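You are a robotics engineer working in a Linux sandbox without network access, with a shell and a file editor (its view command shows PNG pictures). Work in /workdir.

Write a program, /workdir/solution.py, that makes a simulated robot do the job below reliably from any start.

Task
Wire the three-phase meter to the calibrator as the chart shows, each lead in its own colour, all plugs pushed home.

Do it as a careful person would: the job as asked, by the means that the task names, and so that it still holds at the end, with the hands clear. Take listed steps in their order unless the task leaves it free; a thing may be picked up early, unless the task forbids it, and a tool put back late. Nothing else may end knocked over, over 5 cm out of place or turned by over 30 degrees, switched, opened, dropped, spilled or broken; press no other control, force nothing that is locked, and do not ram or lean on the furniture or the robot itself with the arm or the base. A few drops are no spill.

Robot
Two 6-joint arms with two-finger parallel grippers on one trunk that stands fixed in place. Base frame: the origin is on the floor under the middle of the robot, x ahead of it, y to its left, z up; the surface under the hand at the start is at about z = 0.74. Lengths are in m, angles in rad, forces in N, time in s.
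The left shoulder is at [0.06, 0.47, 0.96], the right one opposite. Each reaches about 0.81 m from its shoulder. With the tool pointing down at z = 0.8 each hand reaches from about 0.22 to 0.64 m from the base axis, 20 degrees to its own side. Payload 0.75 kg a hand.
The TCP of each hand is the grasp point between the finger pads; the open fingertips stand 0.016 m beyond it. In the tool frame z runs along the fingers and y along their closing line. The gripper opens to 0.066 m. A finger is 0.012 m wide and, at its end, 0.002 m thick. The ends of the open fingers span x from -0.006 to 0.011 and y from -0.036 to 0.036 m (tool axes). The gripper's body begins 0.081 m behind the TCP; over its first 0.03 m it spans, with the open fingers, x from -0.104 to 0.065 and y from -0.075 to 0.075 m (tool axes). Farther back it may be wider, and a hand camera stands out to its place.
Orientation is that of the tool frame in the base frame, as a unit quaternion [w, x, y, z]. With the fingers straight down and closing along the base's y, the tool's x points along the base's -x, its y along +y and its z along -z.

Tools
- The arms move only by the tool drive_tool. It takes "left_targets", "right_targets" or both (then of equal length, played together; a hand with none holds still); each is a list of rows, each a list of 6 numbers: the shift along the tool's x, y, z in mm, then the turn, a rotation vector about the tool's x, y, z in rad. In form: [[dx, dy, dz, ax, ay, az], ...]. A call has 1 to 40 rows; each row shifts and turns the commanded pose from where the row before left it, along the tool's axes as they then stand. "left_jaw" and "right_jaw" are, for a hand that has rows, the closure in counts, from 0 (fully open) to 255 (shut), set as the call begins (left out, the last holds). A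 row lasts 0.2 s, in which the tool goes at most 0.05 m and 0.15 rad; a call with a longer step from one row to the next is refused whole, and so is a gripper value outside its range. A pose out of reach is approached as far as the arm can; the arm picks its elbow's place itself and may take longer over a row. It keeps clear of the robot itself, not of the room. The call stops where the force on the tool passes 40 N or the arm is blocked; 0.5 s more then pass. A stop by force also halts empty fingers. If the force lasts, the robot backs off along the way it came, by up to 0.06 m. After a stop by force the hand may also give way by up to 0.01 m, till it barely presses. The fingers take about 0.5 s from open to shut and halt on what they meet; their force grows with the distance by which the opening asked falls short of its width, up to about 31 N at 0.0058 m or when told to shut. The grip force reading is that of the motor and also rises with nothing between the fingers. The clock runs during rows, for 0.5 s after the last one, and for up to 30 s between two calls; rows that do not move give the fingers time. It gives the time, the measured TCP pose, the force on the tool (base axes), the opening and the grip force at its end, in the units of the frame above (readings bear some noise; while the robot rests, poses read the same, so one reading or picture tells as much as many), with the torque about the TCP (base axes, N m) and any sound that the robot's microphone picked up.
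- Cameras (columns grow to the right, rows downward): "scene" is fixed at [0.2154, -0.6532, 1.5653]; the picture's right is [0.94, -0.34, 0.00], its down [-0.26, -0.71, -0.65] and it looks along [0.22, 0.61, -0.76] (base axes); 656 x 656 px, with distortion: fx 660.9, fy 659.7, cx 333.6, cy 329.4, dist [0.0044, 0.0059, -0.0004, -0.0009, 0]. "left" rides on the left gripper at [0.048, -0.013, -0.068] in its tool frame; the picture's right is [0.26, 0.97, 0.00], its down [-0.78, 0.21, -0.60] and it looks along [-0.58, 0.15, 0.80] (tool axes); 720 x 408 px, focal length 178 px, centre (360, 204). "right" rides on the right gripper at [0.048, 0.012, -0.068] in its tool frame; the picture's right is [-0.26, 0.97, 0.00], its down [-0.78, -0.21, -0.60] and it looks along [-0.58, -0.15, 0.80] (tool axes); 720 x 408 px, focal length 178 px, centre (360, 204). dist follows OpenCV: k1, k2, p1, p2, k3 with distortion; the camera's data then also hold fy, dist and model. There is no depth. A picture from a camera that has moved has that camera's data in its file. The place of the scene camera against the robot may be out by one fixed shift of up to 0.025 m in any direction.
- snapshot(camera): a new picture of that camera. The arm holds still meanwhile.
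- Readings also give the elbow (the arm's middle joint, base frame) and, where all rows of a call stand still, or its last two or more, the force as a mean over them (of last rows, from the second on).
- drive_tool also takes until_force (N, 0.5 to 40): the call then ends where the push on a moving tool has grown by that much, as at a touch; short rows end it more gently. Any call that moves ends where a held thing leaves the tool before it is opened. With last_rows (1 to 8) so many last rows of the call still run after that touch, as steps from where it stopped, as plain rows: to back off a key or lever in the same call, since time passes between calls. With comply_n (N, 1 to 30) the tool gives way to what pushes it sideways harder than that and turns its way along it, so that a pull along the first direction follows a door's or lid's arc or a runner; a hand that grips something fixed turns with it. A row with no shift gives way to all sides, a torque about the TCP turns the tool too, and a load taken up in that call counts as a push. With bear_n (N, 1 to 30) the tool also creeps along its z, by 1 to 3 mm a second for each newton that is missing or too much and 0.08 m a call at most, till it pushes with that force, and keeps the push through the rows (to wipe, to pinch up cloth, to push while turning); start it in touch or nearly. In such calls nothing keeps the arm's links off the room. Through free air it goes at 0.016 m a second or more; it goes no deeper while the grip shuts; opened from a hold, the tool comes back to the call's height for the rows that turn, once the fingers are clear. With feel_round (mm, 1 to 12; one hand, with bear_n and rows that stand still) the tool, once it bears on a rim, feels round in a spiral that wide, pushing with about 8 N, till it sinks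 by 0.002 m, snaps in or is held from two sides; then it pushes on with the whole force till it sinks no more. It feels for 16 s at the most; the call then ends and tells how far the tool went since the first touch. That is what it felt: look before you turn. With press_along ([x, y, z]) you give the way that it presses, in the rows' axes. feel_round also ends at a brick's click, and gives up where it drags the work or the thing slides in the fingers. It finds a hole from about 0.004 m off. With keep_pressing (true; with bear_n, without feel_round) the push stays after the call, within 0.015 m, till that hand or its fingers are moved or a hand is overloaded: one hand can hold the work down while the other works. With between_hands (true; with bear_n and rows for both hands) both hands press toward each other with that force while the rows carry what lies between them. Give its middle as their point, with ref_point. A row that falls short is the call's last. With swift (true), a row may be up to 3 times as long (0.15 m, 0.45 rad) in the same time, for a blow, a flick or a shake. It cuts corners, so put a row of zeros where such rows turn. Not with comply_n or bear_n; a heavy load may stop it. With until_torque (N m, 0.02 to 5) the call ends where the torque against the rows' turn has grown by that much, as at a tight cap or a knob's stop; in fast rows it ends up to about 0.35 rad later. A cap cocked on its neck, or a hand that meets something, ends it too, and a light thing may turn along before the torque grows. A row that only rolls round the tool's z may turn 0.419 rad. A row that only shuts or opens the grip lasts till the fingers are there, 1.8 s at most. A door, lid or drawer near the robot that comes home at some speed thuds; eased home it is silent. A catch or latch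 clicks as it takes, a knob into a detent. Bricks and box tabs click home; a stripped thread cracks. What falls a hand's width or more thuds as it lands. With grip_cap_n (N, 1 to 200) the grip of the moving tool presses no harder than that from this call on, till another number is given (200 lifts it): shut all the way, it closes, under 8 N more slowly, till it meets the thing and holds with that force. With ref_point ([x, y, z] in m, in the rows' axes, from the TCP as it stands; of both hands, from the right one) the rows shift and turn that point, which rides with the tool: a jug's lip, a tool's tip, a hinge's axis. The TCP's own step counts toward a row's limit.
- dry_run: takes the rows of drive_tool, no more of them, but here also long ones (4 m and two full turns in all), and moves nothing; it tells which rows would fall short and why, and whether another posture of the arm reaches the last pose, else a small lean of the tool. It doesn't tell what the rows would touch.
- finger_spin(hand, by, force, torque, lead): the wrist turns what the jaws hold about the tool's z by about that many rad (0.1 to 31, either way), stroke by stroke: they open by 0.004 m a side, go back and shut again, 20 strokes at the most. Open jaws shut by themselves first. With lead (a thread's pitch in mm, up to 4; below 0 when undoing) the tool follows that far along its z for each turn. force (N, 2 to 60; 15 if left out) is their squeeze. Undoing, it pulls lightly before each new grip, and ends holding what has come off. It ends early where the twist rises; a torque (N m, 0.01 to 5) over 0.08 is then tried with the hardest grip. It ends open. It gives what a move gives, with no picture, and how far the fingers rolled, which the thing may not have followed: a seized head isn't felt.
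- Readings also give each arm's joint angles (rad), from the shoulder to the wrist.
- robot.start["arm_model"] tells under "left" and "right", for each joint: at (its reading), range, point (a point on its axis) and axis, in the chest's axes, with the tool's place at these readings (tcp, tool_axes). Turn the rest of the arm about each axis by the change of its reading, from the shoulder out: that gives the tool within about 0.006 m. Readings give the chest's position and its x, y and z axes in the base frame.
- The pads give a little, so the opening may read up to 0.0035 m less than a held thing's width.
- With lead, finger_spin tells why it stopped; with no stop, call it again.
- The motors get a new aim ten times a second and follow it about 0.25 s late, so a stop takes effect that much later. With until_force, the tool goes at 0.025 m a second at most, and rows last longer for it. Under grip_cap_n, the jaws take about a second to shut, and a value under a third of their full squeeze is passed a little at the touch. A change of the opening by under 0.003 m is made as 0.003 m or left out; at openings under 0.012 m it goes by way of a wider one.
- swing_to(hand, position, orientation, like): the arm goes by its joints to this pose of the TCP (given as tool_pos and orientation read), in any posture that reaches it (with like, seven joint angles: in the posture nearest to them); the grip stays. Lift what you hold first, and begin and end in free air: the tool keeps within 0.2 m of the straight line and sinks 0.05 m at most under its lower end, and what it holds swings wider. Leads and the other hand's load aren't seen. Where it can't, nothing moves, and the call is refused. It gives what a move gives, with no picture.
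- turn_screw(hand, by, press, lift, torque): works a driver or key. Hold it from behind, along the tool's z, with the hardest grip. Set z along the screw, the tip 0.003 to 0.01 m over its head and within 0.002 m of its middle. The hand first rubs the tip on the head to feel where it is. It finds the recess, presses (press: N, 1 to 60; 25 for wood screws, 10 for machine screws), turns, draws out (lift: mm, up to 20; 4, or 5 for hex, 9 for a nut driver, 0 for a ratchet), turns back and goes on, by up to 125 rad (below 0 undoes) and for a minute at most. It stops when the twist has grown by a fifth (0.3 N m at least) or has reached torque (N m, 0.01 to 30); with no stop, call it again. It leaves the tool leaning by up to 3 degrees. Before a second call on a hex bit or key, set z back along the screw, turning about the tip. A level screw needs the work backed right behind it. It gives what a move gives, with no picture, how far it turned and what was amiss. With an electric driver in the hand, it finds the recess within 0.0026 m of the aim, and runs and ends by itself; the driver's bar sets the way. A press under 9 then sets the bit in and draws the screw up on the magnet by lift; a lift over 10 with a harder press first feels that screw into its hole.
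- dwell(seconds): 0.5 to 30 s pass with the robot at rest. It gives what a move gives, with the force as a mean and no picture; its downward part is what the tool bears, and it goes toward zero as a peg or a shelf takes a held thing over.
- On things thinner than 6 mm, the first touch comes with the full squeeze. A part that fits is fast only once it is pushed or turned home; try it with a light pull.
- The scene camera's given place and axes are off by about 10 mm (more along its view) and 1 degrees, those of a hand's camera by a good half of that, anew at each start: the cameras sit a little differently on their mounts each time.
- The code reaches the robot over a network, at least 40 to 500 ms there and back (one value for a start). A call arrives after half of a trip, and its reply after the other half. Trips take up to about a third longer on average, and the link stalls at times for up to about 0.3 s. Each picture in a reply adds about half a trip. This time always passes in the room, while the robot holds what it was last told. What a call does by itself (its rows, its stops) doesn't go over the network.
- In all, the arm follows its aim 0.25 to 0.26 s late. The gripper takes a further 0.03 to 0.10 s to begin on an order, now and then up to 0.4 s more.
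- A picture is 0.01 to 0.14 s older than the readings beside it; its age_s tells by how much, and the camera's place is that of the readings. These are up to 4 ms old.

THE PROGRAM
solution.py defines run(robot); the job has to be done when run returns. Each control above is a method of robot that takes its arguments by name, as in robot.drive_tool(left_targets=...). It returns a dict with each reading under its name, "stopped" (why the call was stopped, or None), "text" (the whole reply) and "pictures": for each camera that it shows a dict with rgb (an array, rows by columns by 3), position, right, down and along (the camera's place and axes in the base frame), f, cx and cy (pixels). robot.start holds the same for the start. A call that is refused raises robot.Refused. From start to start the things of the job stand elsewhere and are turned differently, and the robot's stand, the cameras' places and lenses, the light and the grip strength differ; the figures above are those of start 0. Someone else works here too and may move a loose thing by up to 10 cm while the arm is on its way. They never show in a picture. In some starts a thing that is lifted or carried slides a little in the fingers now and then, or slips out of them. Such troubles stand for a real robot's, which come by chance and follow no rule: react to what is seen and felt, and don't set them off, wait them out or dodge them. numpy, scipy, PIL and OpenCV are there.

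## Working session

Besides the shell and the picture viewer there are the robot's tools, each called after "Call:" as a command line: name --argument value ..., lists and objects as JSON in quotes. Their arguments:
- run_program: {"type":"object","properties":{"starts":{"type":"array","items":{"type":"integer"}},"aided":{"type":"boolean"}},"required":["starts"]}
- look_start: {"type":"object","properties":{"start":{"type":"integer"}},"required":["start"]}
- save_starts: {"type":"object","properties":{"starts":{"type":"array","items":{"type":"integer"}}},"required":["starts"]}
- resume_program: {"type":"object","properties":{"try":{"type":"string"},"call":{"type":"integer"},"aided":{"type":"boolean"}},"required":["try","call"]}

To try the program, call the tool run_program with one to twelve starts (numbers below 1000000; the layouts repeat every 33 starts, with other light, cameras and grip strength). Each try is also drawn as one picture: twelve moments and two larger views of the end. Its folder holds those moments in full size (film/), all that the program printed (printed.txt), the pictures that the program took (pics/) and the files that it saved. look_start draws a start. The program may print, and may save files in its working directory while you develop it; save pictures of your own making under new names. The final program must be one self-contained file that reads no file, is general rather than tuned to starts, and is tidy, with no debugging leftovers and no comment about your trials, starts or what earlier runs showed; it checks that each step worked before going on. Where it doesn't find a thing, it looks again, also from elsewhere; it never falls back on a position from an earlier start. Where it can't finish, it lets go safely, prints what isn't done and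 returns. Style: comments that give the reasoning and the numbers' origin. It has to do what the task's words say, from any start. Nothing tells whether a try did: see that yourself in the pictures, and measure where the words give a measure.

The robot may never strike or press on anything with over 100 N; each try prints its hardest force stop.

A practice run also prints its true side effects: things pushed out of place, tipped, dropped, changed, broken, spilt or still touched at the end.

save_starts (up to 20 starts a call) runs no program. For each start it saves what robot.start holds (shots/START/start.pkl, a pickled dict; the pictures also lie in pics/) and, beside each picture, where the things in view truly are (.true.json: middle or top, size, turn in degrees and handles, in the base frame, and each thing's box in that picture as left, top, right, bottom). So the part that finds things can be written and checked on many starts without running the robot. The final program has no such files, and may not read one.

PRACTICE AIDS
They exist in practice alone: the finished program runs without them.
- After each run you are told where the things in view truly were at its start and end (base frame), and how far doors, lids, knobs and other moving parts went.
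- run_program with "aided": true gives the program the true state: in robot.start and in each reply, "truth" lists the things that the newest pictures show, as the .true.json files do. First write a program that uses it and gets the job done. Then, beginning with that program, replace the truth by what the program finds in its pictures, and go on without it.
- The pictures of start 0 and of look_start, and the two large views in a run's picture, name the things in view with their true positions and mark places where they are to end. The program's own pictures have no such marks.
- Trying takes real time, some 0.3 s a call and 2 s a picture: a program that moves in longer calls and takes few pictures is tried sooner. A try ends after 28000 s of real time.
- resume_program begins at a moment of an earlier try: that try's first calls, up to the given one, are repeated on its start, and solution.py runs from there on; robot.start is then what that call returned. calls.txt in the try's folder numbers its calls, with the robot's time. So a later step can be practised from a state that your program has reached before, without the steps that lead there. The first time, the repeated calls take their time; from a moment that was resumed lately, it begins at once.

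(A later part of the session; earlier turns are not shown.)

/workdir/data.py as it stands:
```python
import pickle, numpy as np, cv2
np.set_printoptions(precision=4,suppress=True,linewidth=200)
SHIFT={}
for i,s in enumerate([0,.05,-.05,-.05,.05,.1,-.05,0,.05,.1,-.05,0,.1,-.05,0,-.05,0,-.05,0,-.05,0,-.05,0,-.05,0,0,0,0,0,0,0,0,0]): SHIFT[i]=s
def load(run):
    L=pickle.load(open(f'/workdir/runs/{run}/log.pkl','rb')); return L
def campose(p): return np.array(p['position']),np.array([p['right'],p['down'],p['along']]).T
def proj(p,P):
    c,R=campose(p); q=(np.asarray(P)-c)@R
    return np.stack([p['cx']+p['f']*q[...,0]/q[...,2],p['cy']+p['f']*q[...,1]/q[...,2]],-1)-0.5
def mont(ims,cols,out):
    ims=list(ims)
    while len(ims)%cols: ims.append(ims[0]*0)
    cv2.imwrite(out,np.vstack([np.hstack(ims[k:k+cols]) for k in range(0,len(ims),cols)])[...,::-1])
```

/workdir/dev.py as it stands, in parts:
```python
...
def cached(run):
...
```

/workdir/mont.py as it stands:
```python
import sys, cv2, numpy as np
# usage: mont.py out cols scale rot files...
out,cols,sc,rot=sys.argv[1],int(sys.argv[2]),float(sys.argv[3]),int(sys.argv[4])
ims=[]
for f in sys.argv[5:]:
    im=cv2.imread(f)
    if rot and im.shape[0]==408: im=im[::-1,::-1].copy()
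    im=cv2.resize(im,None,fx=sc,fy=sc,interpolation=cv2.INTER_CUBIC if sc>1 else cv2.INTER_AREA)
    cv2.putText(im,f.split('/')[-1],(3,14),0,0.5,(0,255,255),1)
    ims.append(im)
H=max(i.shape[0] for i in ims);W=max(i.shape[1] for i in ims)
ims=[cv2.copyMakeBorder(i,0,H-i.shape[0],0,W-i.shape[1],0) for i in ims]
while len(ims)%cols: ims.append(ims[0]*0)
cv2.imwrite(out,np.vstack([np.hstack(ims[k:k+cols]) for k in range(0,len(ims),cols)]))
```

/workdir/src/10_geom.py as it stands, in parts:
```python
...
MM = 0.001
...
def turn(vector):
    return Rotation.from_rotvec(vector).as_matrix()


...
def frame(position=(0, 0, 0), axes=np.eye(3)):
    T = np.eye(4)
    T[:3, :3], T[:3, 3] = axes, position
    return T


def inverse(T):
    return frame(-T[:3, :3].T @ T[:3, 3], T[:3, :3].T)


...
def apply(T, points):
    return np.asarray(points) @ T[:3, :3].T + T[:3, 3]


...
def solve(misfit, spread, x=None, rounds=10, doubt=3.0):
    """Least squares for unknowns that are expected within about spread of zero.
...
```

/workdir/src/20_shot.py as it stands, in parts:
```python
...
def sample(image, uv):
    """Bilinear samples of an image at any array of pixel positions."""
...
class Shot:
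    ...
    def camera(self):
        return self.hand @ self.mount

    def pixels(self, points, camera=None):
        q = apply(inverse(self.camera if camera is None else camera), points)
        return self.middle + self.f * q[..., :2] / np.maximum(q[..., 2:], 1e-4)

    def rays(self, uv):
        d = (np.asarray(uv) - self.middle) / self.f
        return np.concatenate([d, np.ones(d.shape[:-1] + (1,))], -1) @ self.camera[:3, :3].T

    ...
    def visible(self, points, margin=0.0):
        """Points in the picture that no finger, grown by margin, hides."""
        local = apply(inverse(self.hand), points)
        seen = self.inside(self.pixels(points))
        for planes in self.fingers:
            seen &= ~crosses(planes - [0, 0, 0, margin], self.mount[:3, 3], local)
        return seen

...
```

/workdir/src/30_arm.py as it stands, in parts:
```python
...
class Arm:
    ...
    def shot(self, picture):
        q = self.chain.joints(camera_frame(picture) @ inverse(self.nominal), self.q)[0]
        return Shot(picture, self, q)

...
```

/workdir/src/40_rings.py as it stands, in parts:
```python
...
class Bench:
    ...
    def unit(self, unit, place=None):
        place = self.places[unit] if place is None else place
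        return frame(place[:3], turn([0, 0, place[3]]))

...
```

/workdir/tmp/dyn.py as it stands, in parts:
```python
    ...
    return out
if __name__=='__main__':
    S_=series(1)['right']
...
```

View /workdir/tmp/a.png

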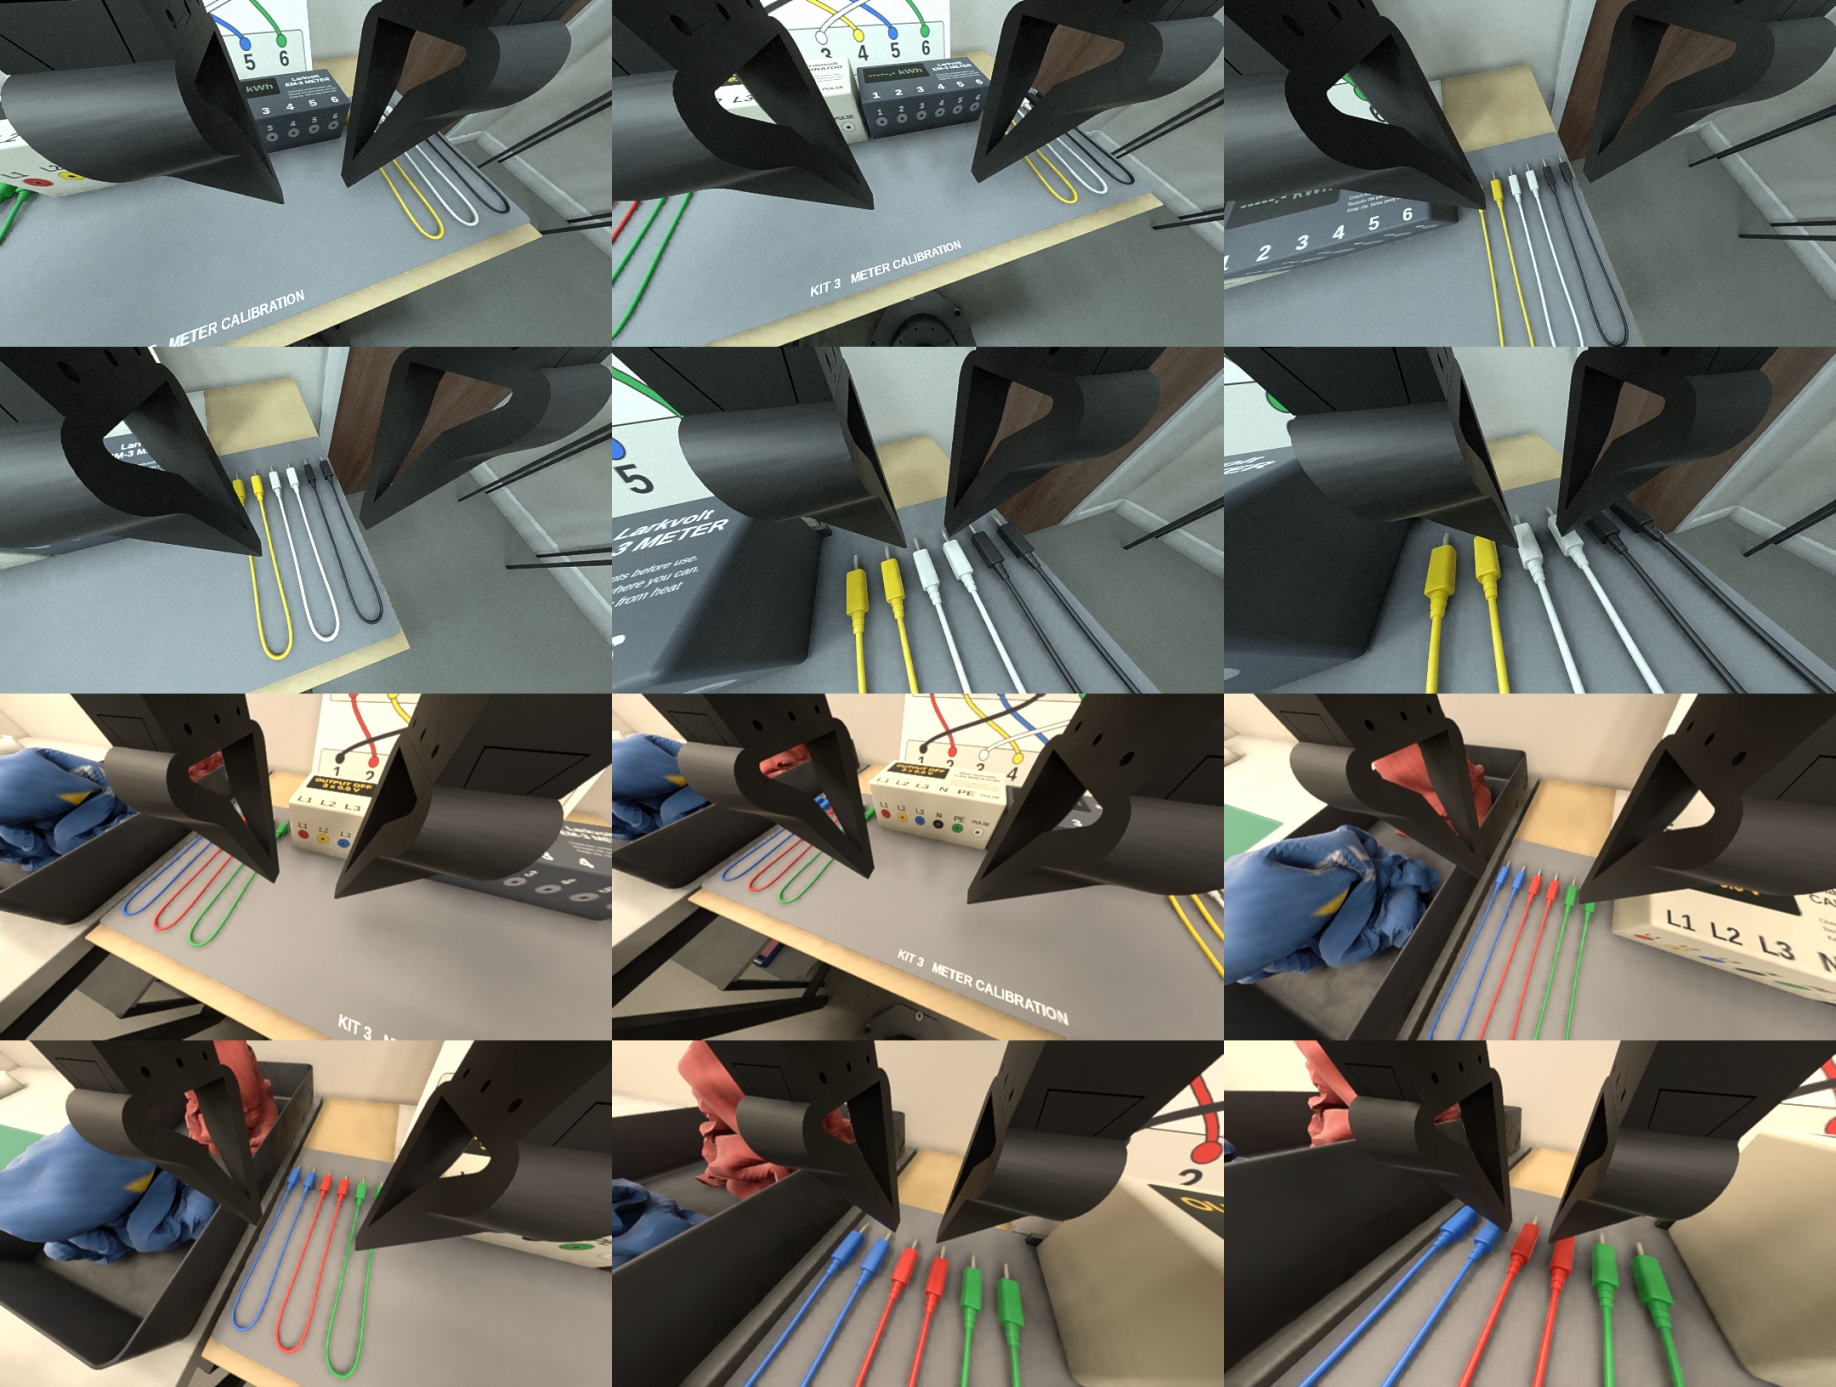

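```bash
cd /workdir && rm -f tmp/a.png && cat > tmp/g.py <<'E'
import sys; sys.path.insert(0,'/workdir')
from dev import *
def ortho(shot,T,ys,zs,plane='yz'):
    a,b=np.meshgrid(ys,zs)
    P=apply(T,np.stack([0*a,a,b],-1)) if plane=='yz' else apply(T,np.stack([b,a,0*a],-1))
    im=sample(shot.rgb,shot.pixels(P)); im[~shot.visible(P)]*=0.3
    return im.clip(0,255).astype(np.uint8)
def grid(im,ys,zs,step=10):
    im=im.copy()
    for k,v in enumerate(ys):
        m=round(v*1000,3)
        if abs(m/step-round(m/step))<1e-3:
            cv2.line(im,(k,0),(k,6),(255,0,255),1)
            if abs(m/(2*step)-round(m/(2*step)))<1e-3: cv2.putText(im,str(int(round(m))),(k-10,18),0,0.35,(255,0,255),1)
    for k,v in enumerate(zs):
        m=round(v*1000,3)
        if abs(m/step-round(m/step))<1e-3:
            cv2.line(im,(0,k),(6,k),(255,0,255),1); cv2.putText(im,str(int(round(m))),(8,k+4),0,0.35,(255,0,255),1)
    return im
if __name__=='__main__':
    arms,shots,B=cached('010_start5')
    ys=np.arange(120,-120.01,-0.25)*MM; zs=np.arange(50,-45,-0.25)*MM
    ims=[]
    for h,u in(('right',0),('right',1),('left',0),('left',1)):
        s=shots[h][0]; ims.append(grid(ortho(s,B.unit(u),ys,zs),ys,zs))
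    mont(ims,2,'tmp/a.png')
E
python tmp/g.py
```

```text
(no output)
```

View /workdir/tmp/a.png

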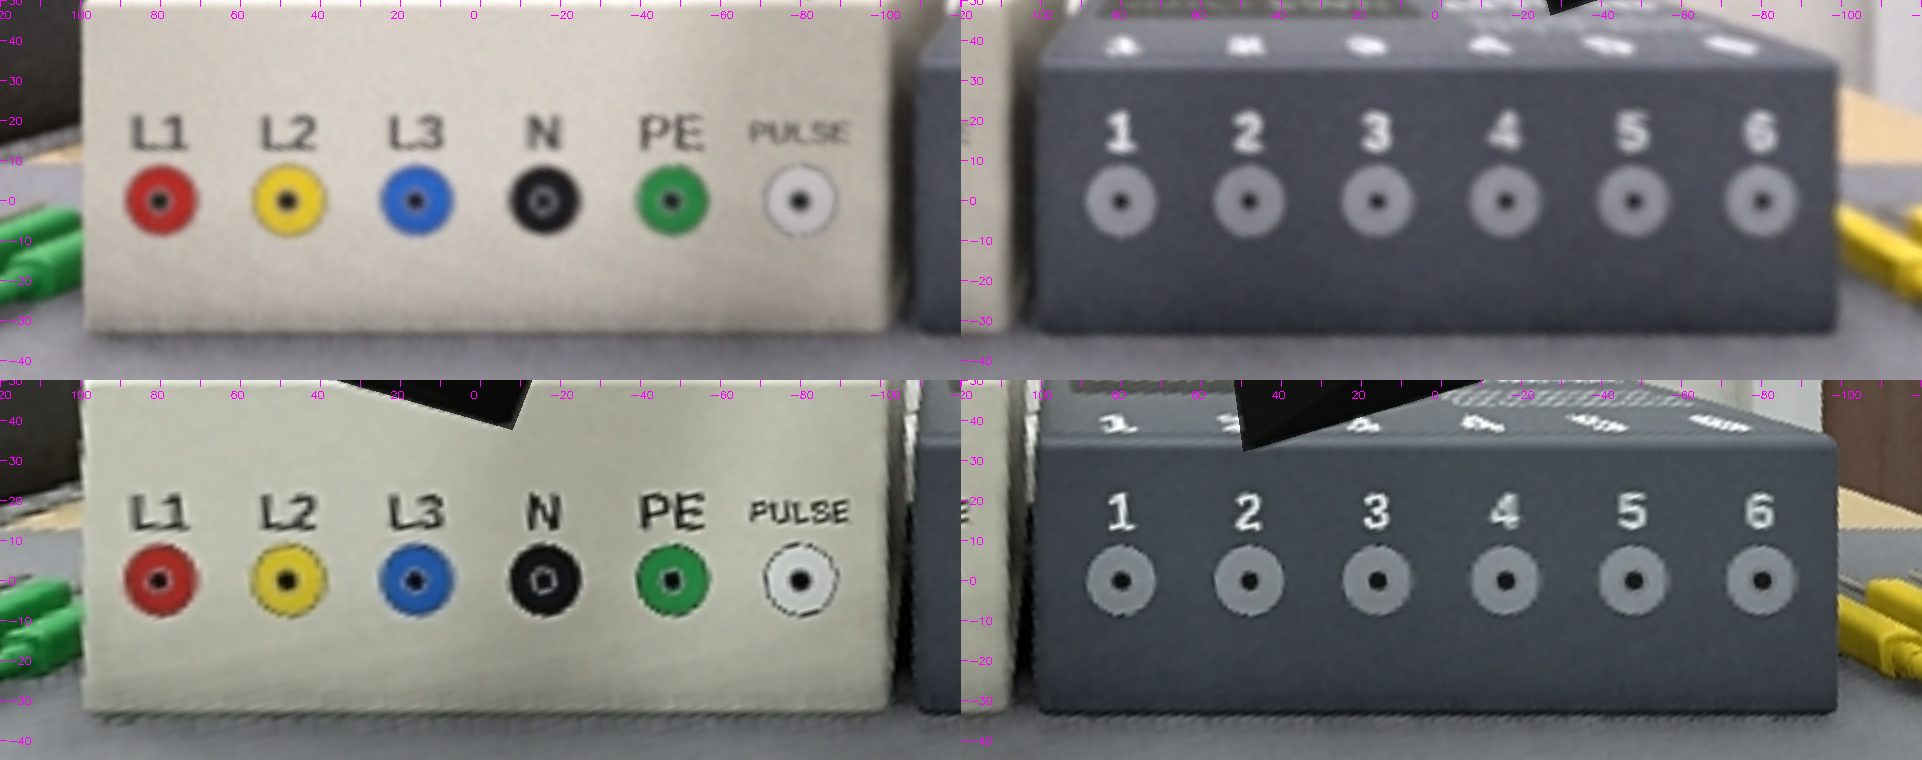

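```bash
cd /workdir && rm -f tmp/a.png && cat > tmp/g2.py <<'E'
import sys; sys.path.insert(0,'/workdir'); sys.path.insert(0,'/workdir/tmp')
from g import *
def wire(im,shot,T,lo,hi,col=(255,0,255),sc=1):
    C=np.array(list(itertools.product(*zip(lo,hi))))
    for a,b in itertools.combinations(range(8),2):
        if (C[a]!=C[b]).sum()==1:
            P=apply(T,np.linspace(C[a],C[b],40)); q=apply(inverse(shot.camera),P); uv=(shot.pixels(P)+.5)*sc-.5
            for p,z in zip(uv,q[:,2]):
                if z>0.01: cv2.circle(im,(int(round(p[0])),int(round(p[1]))),1,col,-1)
if __name__=='__main__':
    arms,shots,B=cached('010_start5')
    ims=[]
    for h,k in(('left',1),('left',13),('left',12),('right',1)):
        s=shots[h][k]; im=cv2.resize(s.rgb.astype(np.uint8),None,fx=1.35,fy=1.35,interpolation=cv2.INTER_CUBIC)
        wire(im,s,B.unit(0),np.array([0,-102,-36.5])*MM,np.array([110,102,54])*MM,sc=1.35)
        wire(im,s,B.unit(1),np.array([0,-102,-36.5])*MM,np.array([110,102,35])*MM,sc=1.35)
        wire(im,s,B.unit(0),np.array([-200,320,-36.5])*MM,np.array([200,600,50])*MM,(0,255,255),sc=1.35)
        ims.append(im[::-1,::-1])
    mont(ims,2,'tmp/a.png')
E
python tmp/g2.py
```

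```text
(no output)
```

View /workdir/tmp/a.png

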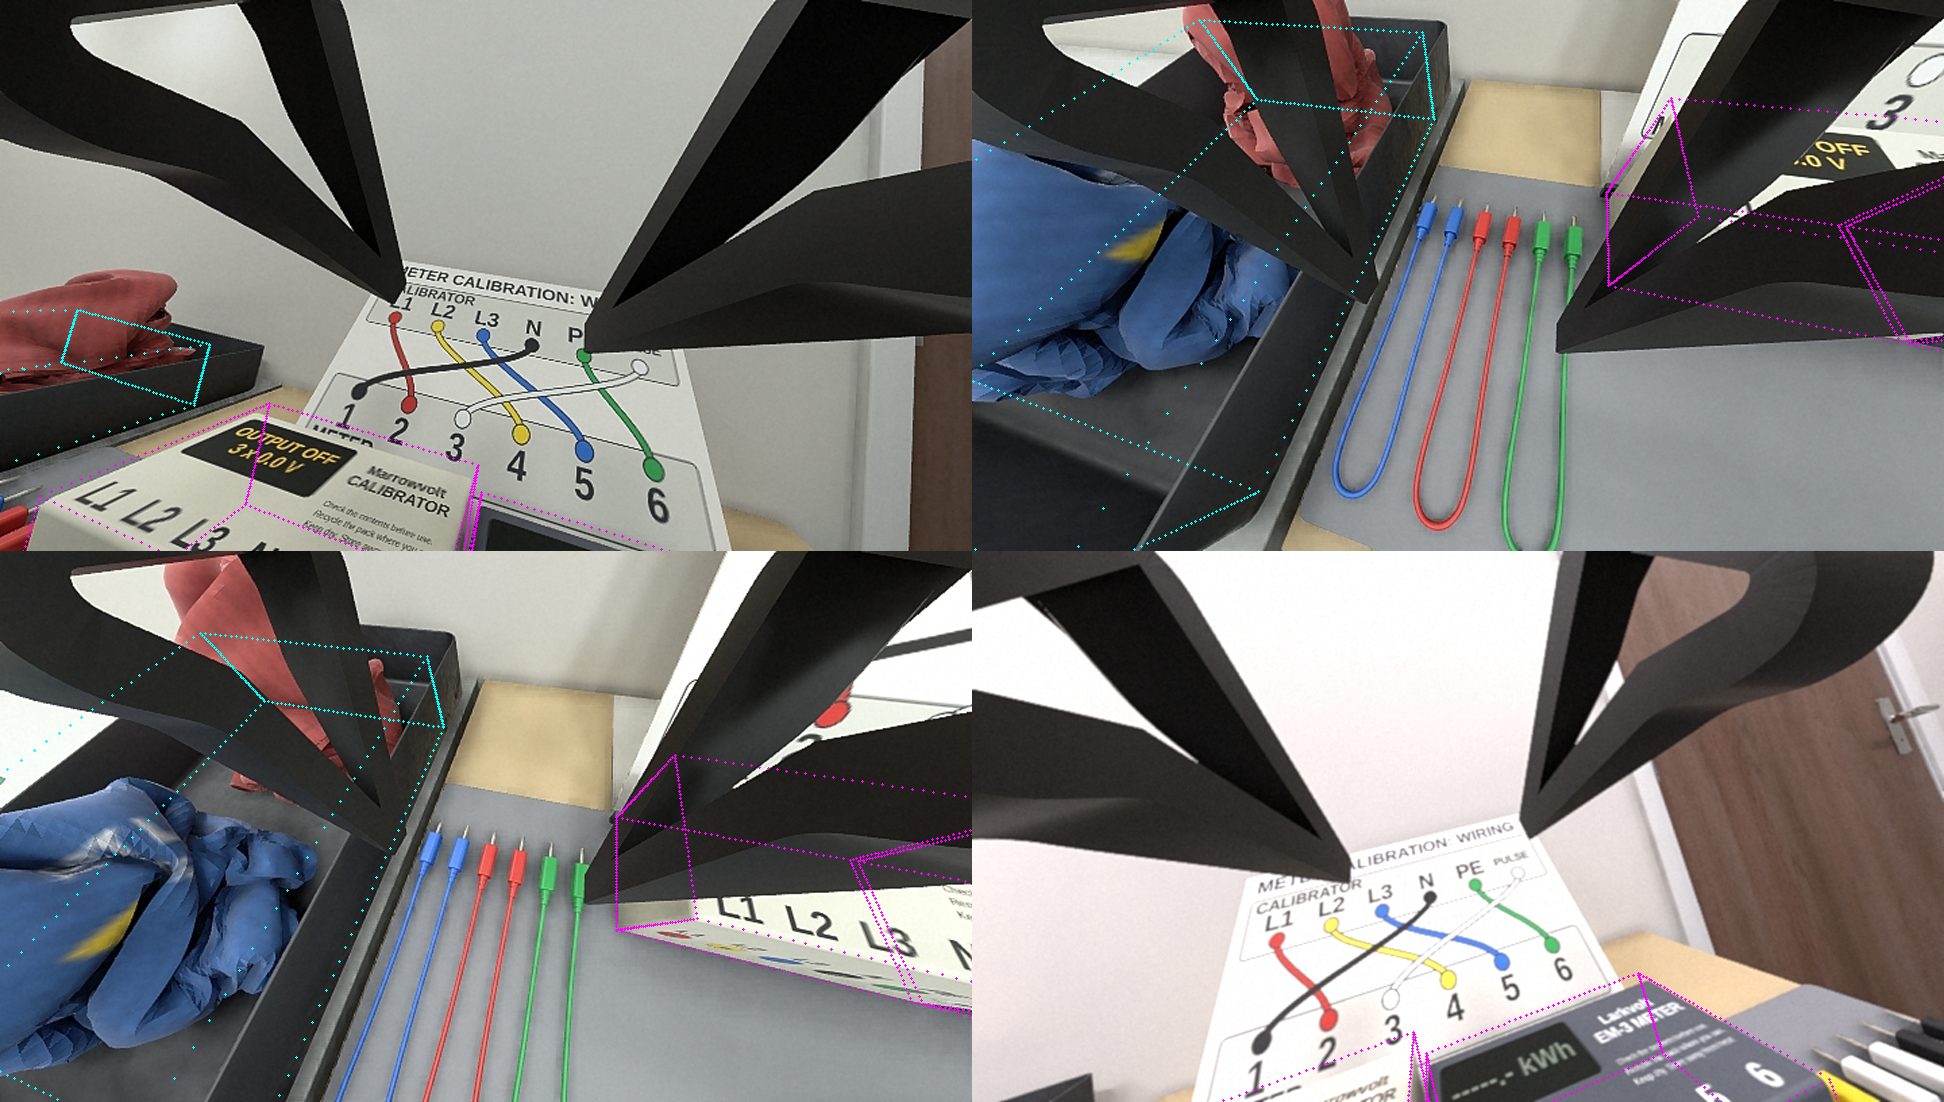

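```bash
cd /workdir && ls runs/010_start1 runs/010_start1/film runs/008_start0 runs/008_start0/film; rm -f tmp/a.png; python mont.py tmp/a.png 3 1.0 0 $(ls runs/010_start1/film/* | sed -n '2p;4p;5p;6p;9p;12p')
```

```text
runs/008_start0:
calls.txt
film
film.png
log.pkl
pics
printed.txt
solution.py

runs/008_start0/film:
00_52s.png
01_52s.png
02_59s.png
03_59s.png
04_59s.png
05_64s.png
06_64s.png
07_70s.png
08_70s.png
09_70s.png
10_72s.png
11_72s.png

runs/010_start1:
calls.txt
film
film.png
log.pkl
moves.pkl
pics
printed.txt
solution.py

runs/010_start1/film:
00_0s.png
01_19s.png
02_37s.png
03_61s.png
04_78s.png
05_98s.png
06_117s.png
07_142s.png
08_168s.png
09_211s.png
10_249s.png
11_291s.png
```

View /workdir/tmp/a.png

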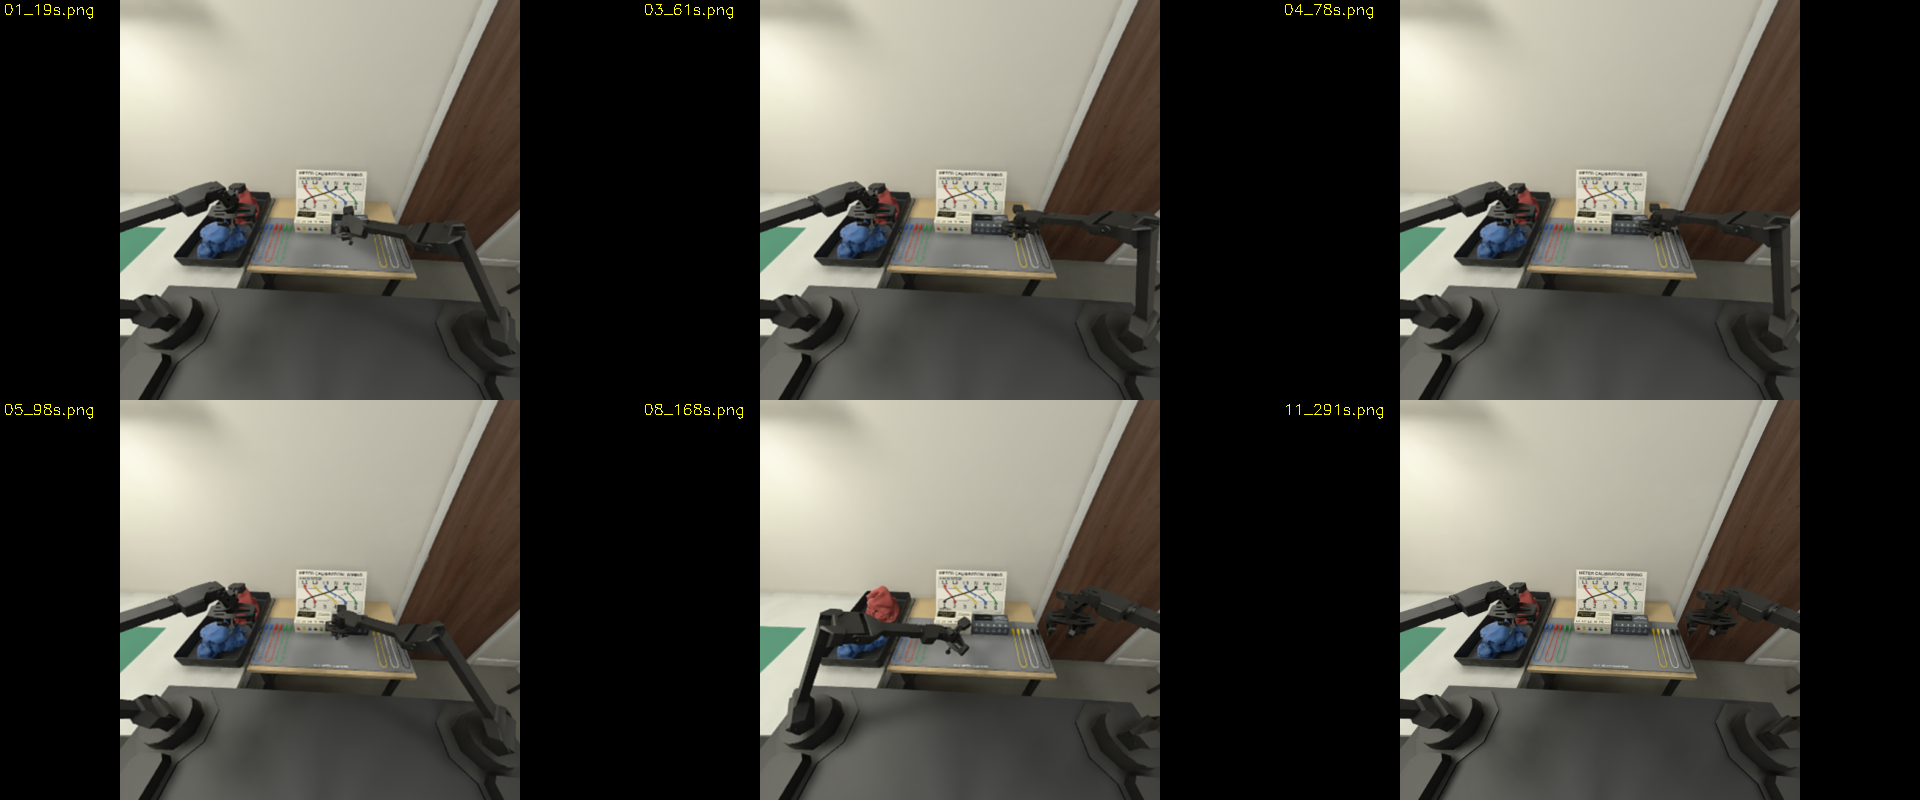

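```bash
cd /workdir && ls runs/004_start0/film runs/007_start0/film; rm -f tmp/a.png; python - <<'E'
import cv2,glob,numpy as np
fs=sorted(glob.glob('runs/004_start0/film/*'))
ims=[cv2.imread(f) for f in [fs[3],fs[6],fs[9],fs[11]]]
print([i.shape for i in ims])
g=lambda i:(255*(i/255.)**0.6).astype(np.uint8)
cv2.imwrite('tmp/a.png',np.vstack([np.hstack([cv2.resize(g(i),None,fx=1.4,fy=1.4) for i in ims[k:k+2]]) for k in (0,2)]))
E
```

```text
runs/004_start0/film:
00_0s.png
01_5s.png
02_12s.png
03_12s.png
04_17s.png
05_23s.png
06_28s.png
07_32s.png
08_38s.png
09_38s.png
10_42s.png
11_43s.png

runs/007_start0/film:
00_42s.png
01_48s.png
02_48s.png
03_54s.png
04_54s.png
05_59s.png
06_59s.png
07_59s.png
08_59s.png
09_65s.png
10_65s.png
11_65s.png
[(400, 640, 3), (400, 640, 3), (400, 640, 3), (400, 640, 3)]
```

View /workdir/tmp/a.png

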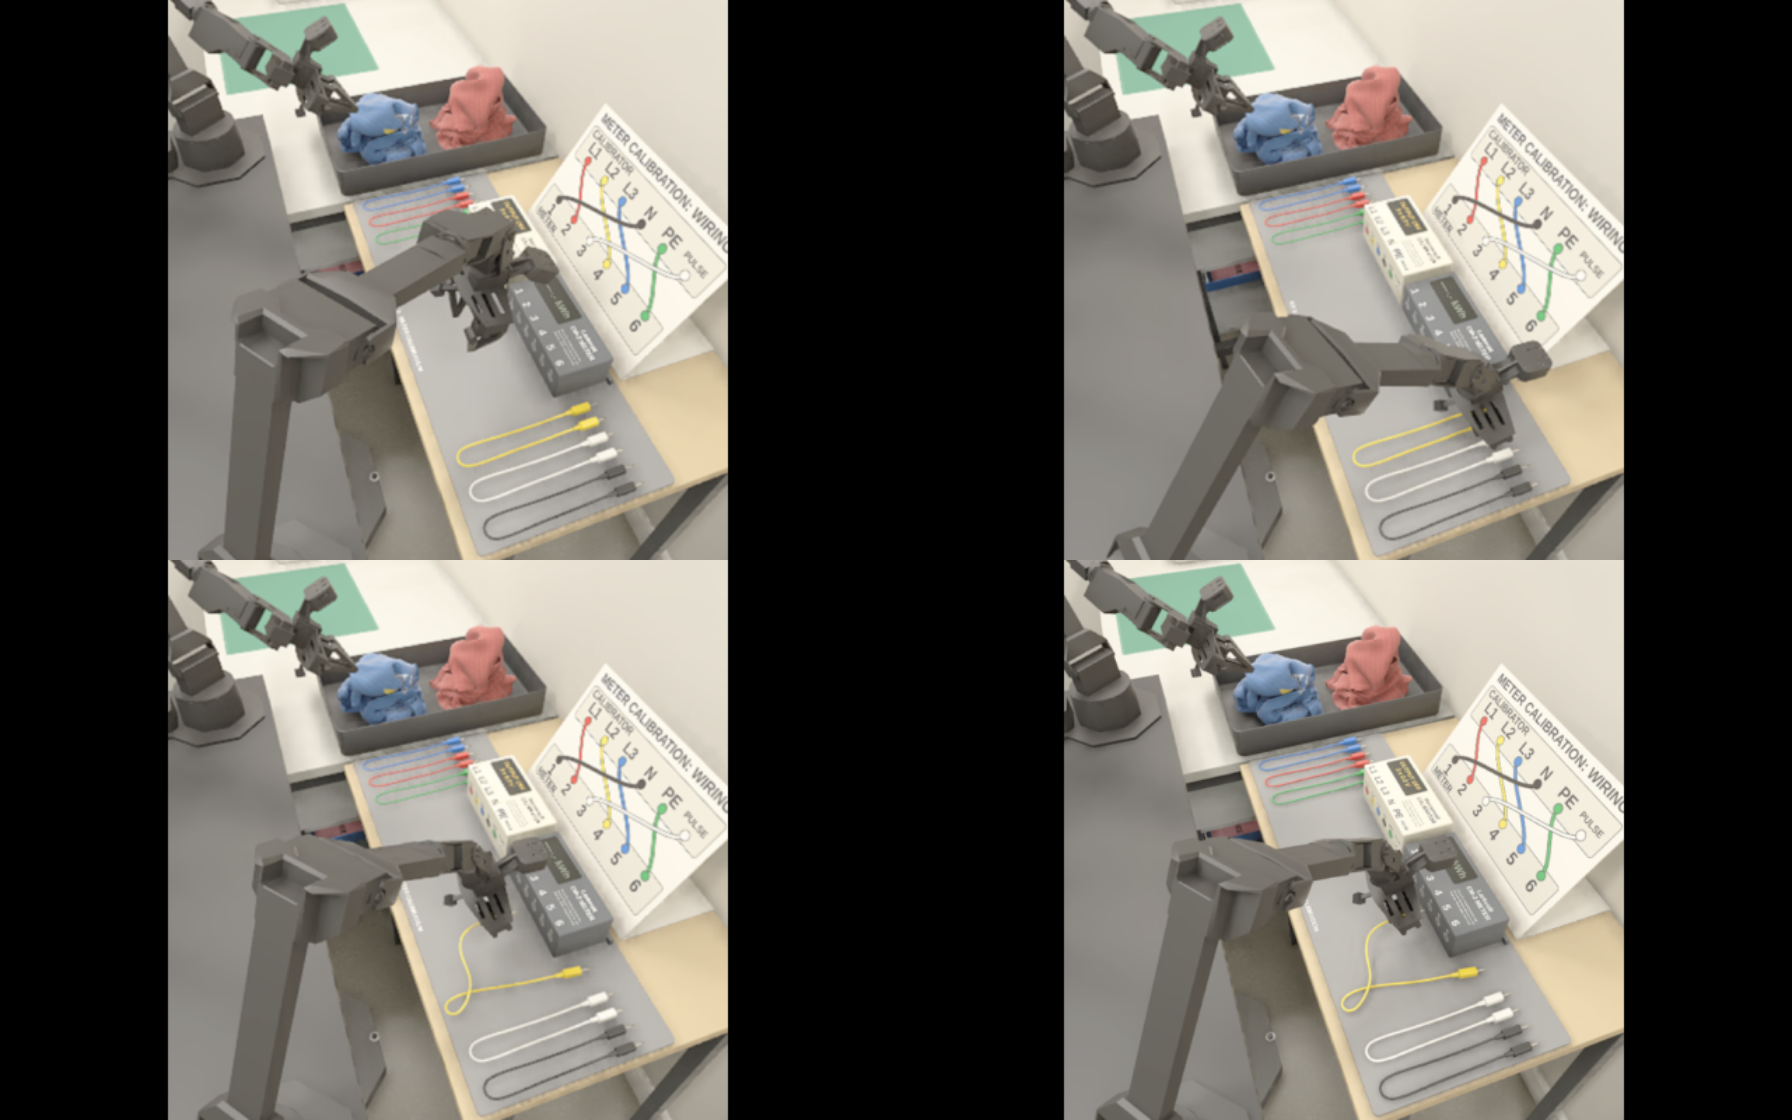

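```bash
cd /workdir
rm -f tmp/a.png && cat > tmp/g3.py <<'E'
import sys; sys.path.insert(0,'/workdir'); sys.path.insert(0,'/workdir/tmp')
from g import *
arms,shots,B=cached('010_start5')
# triangulate a few dots picked by colour
def blobs(s,col):
    r,g,b=s.rgb.transpose(2,0,1)+20
    m={'red':(r/g>1.7),'green':(g/r>1.35)&(g/b>1.15),'blue':(b/r>1.7),'yellow':(g/b>1.6)&(r/b>1.6)}[col].astype(np.uint8)
    d=cv2.distanceTransform(m,cv2.DIST_L2,5); d=cv2.GaussianBlur(d,(0,0),1)
    pk=np.argwhere((d==cv2.dilate(d,np.ones((15,15))))&(d>2.0))
    return pk[:,::-1].astype(float)
sl,sr=shots['left'][1],shots['right'][1]
for col in('red','yellow','blue','green'):
    for a in blobs(sl,col):
        for b in blobs(sr,col):
            A=[];bb=[]
            for s,uv in((sl,a),(sr,b)):
                d=s.rays(uv); d/=np.linalg.norm(d); M=np.eye(3)-np.outer(d,d); A.append(M); bb.append(M@s.camera[:3,3])
            P=np.linalg.solve(sum(A),sum(bb)); e=np.linalg.norm(sl.pixels(P)-a)
            if e<1.5 and 0.6<P[0]<.8: print(col,(apply(inverse(B.unit(0)),P)*1000).round(0),e.round(2))
print(np.linalg.norm(sl.camera[:3,3]-sr.camera[:3,3]))
ims=[]
ys=np.arange(220,-220.01,-0.5)*MM; zs=np.arange(300,0,-0.5)*MM
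T=B.unit(0)@frame([.125,-.105,-.0365],turn([0,np.radians(17),0]))
for s in (sl,sr): ims.append(grid(ortho(s,T,ys,zs),ys,zs,20))
mont(ims,2,'tmp/a.png')
print(arms['left'].chain.limits, arms['right'].chain.limits)
E
python tmp/g3.py
```

```text
red [180.  -8.  51.] 0.15
red [226.  57. 135.] 0.29
yellow [ 165. -136.   57.] 0.37
yellow [234.  -6. 135.] 0.31
blue [ 183. -202.   49.] 0.29
blue [211. -75. 139.] 0.01
green [ 175. -264.   54.] 0.03
green [ 221. -201.  136.] 0.1
0.03281689222120698
[[-3.0543  3.0543]
 [-1.8151  1.2217]
 [ 0.0349  3.1067]
 [-3.0543  3.0543]
 [-1.8326  2.1991]
 [-3.0543  3.0543]] [[-3.0543  3.0543]
 [-1.8151  1.2217]
 [ 0.0349  3.1067]
 [-3.0543  3.0543]
 [-1.8326  2.1991]
 [-3.0543  3.0543]]
```

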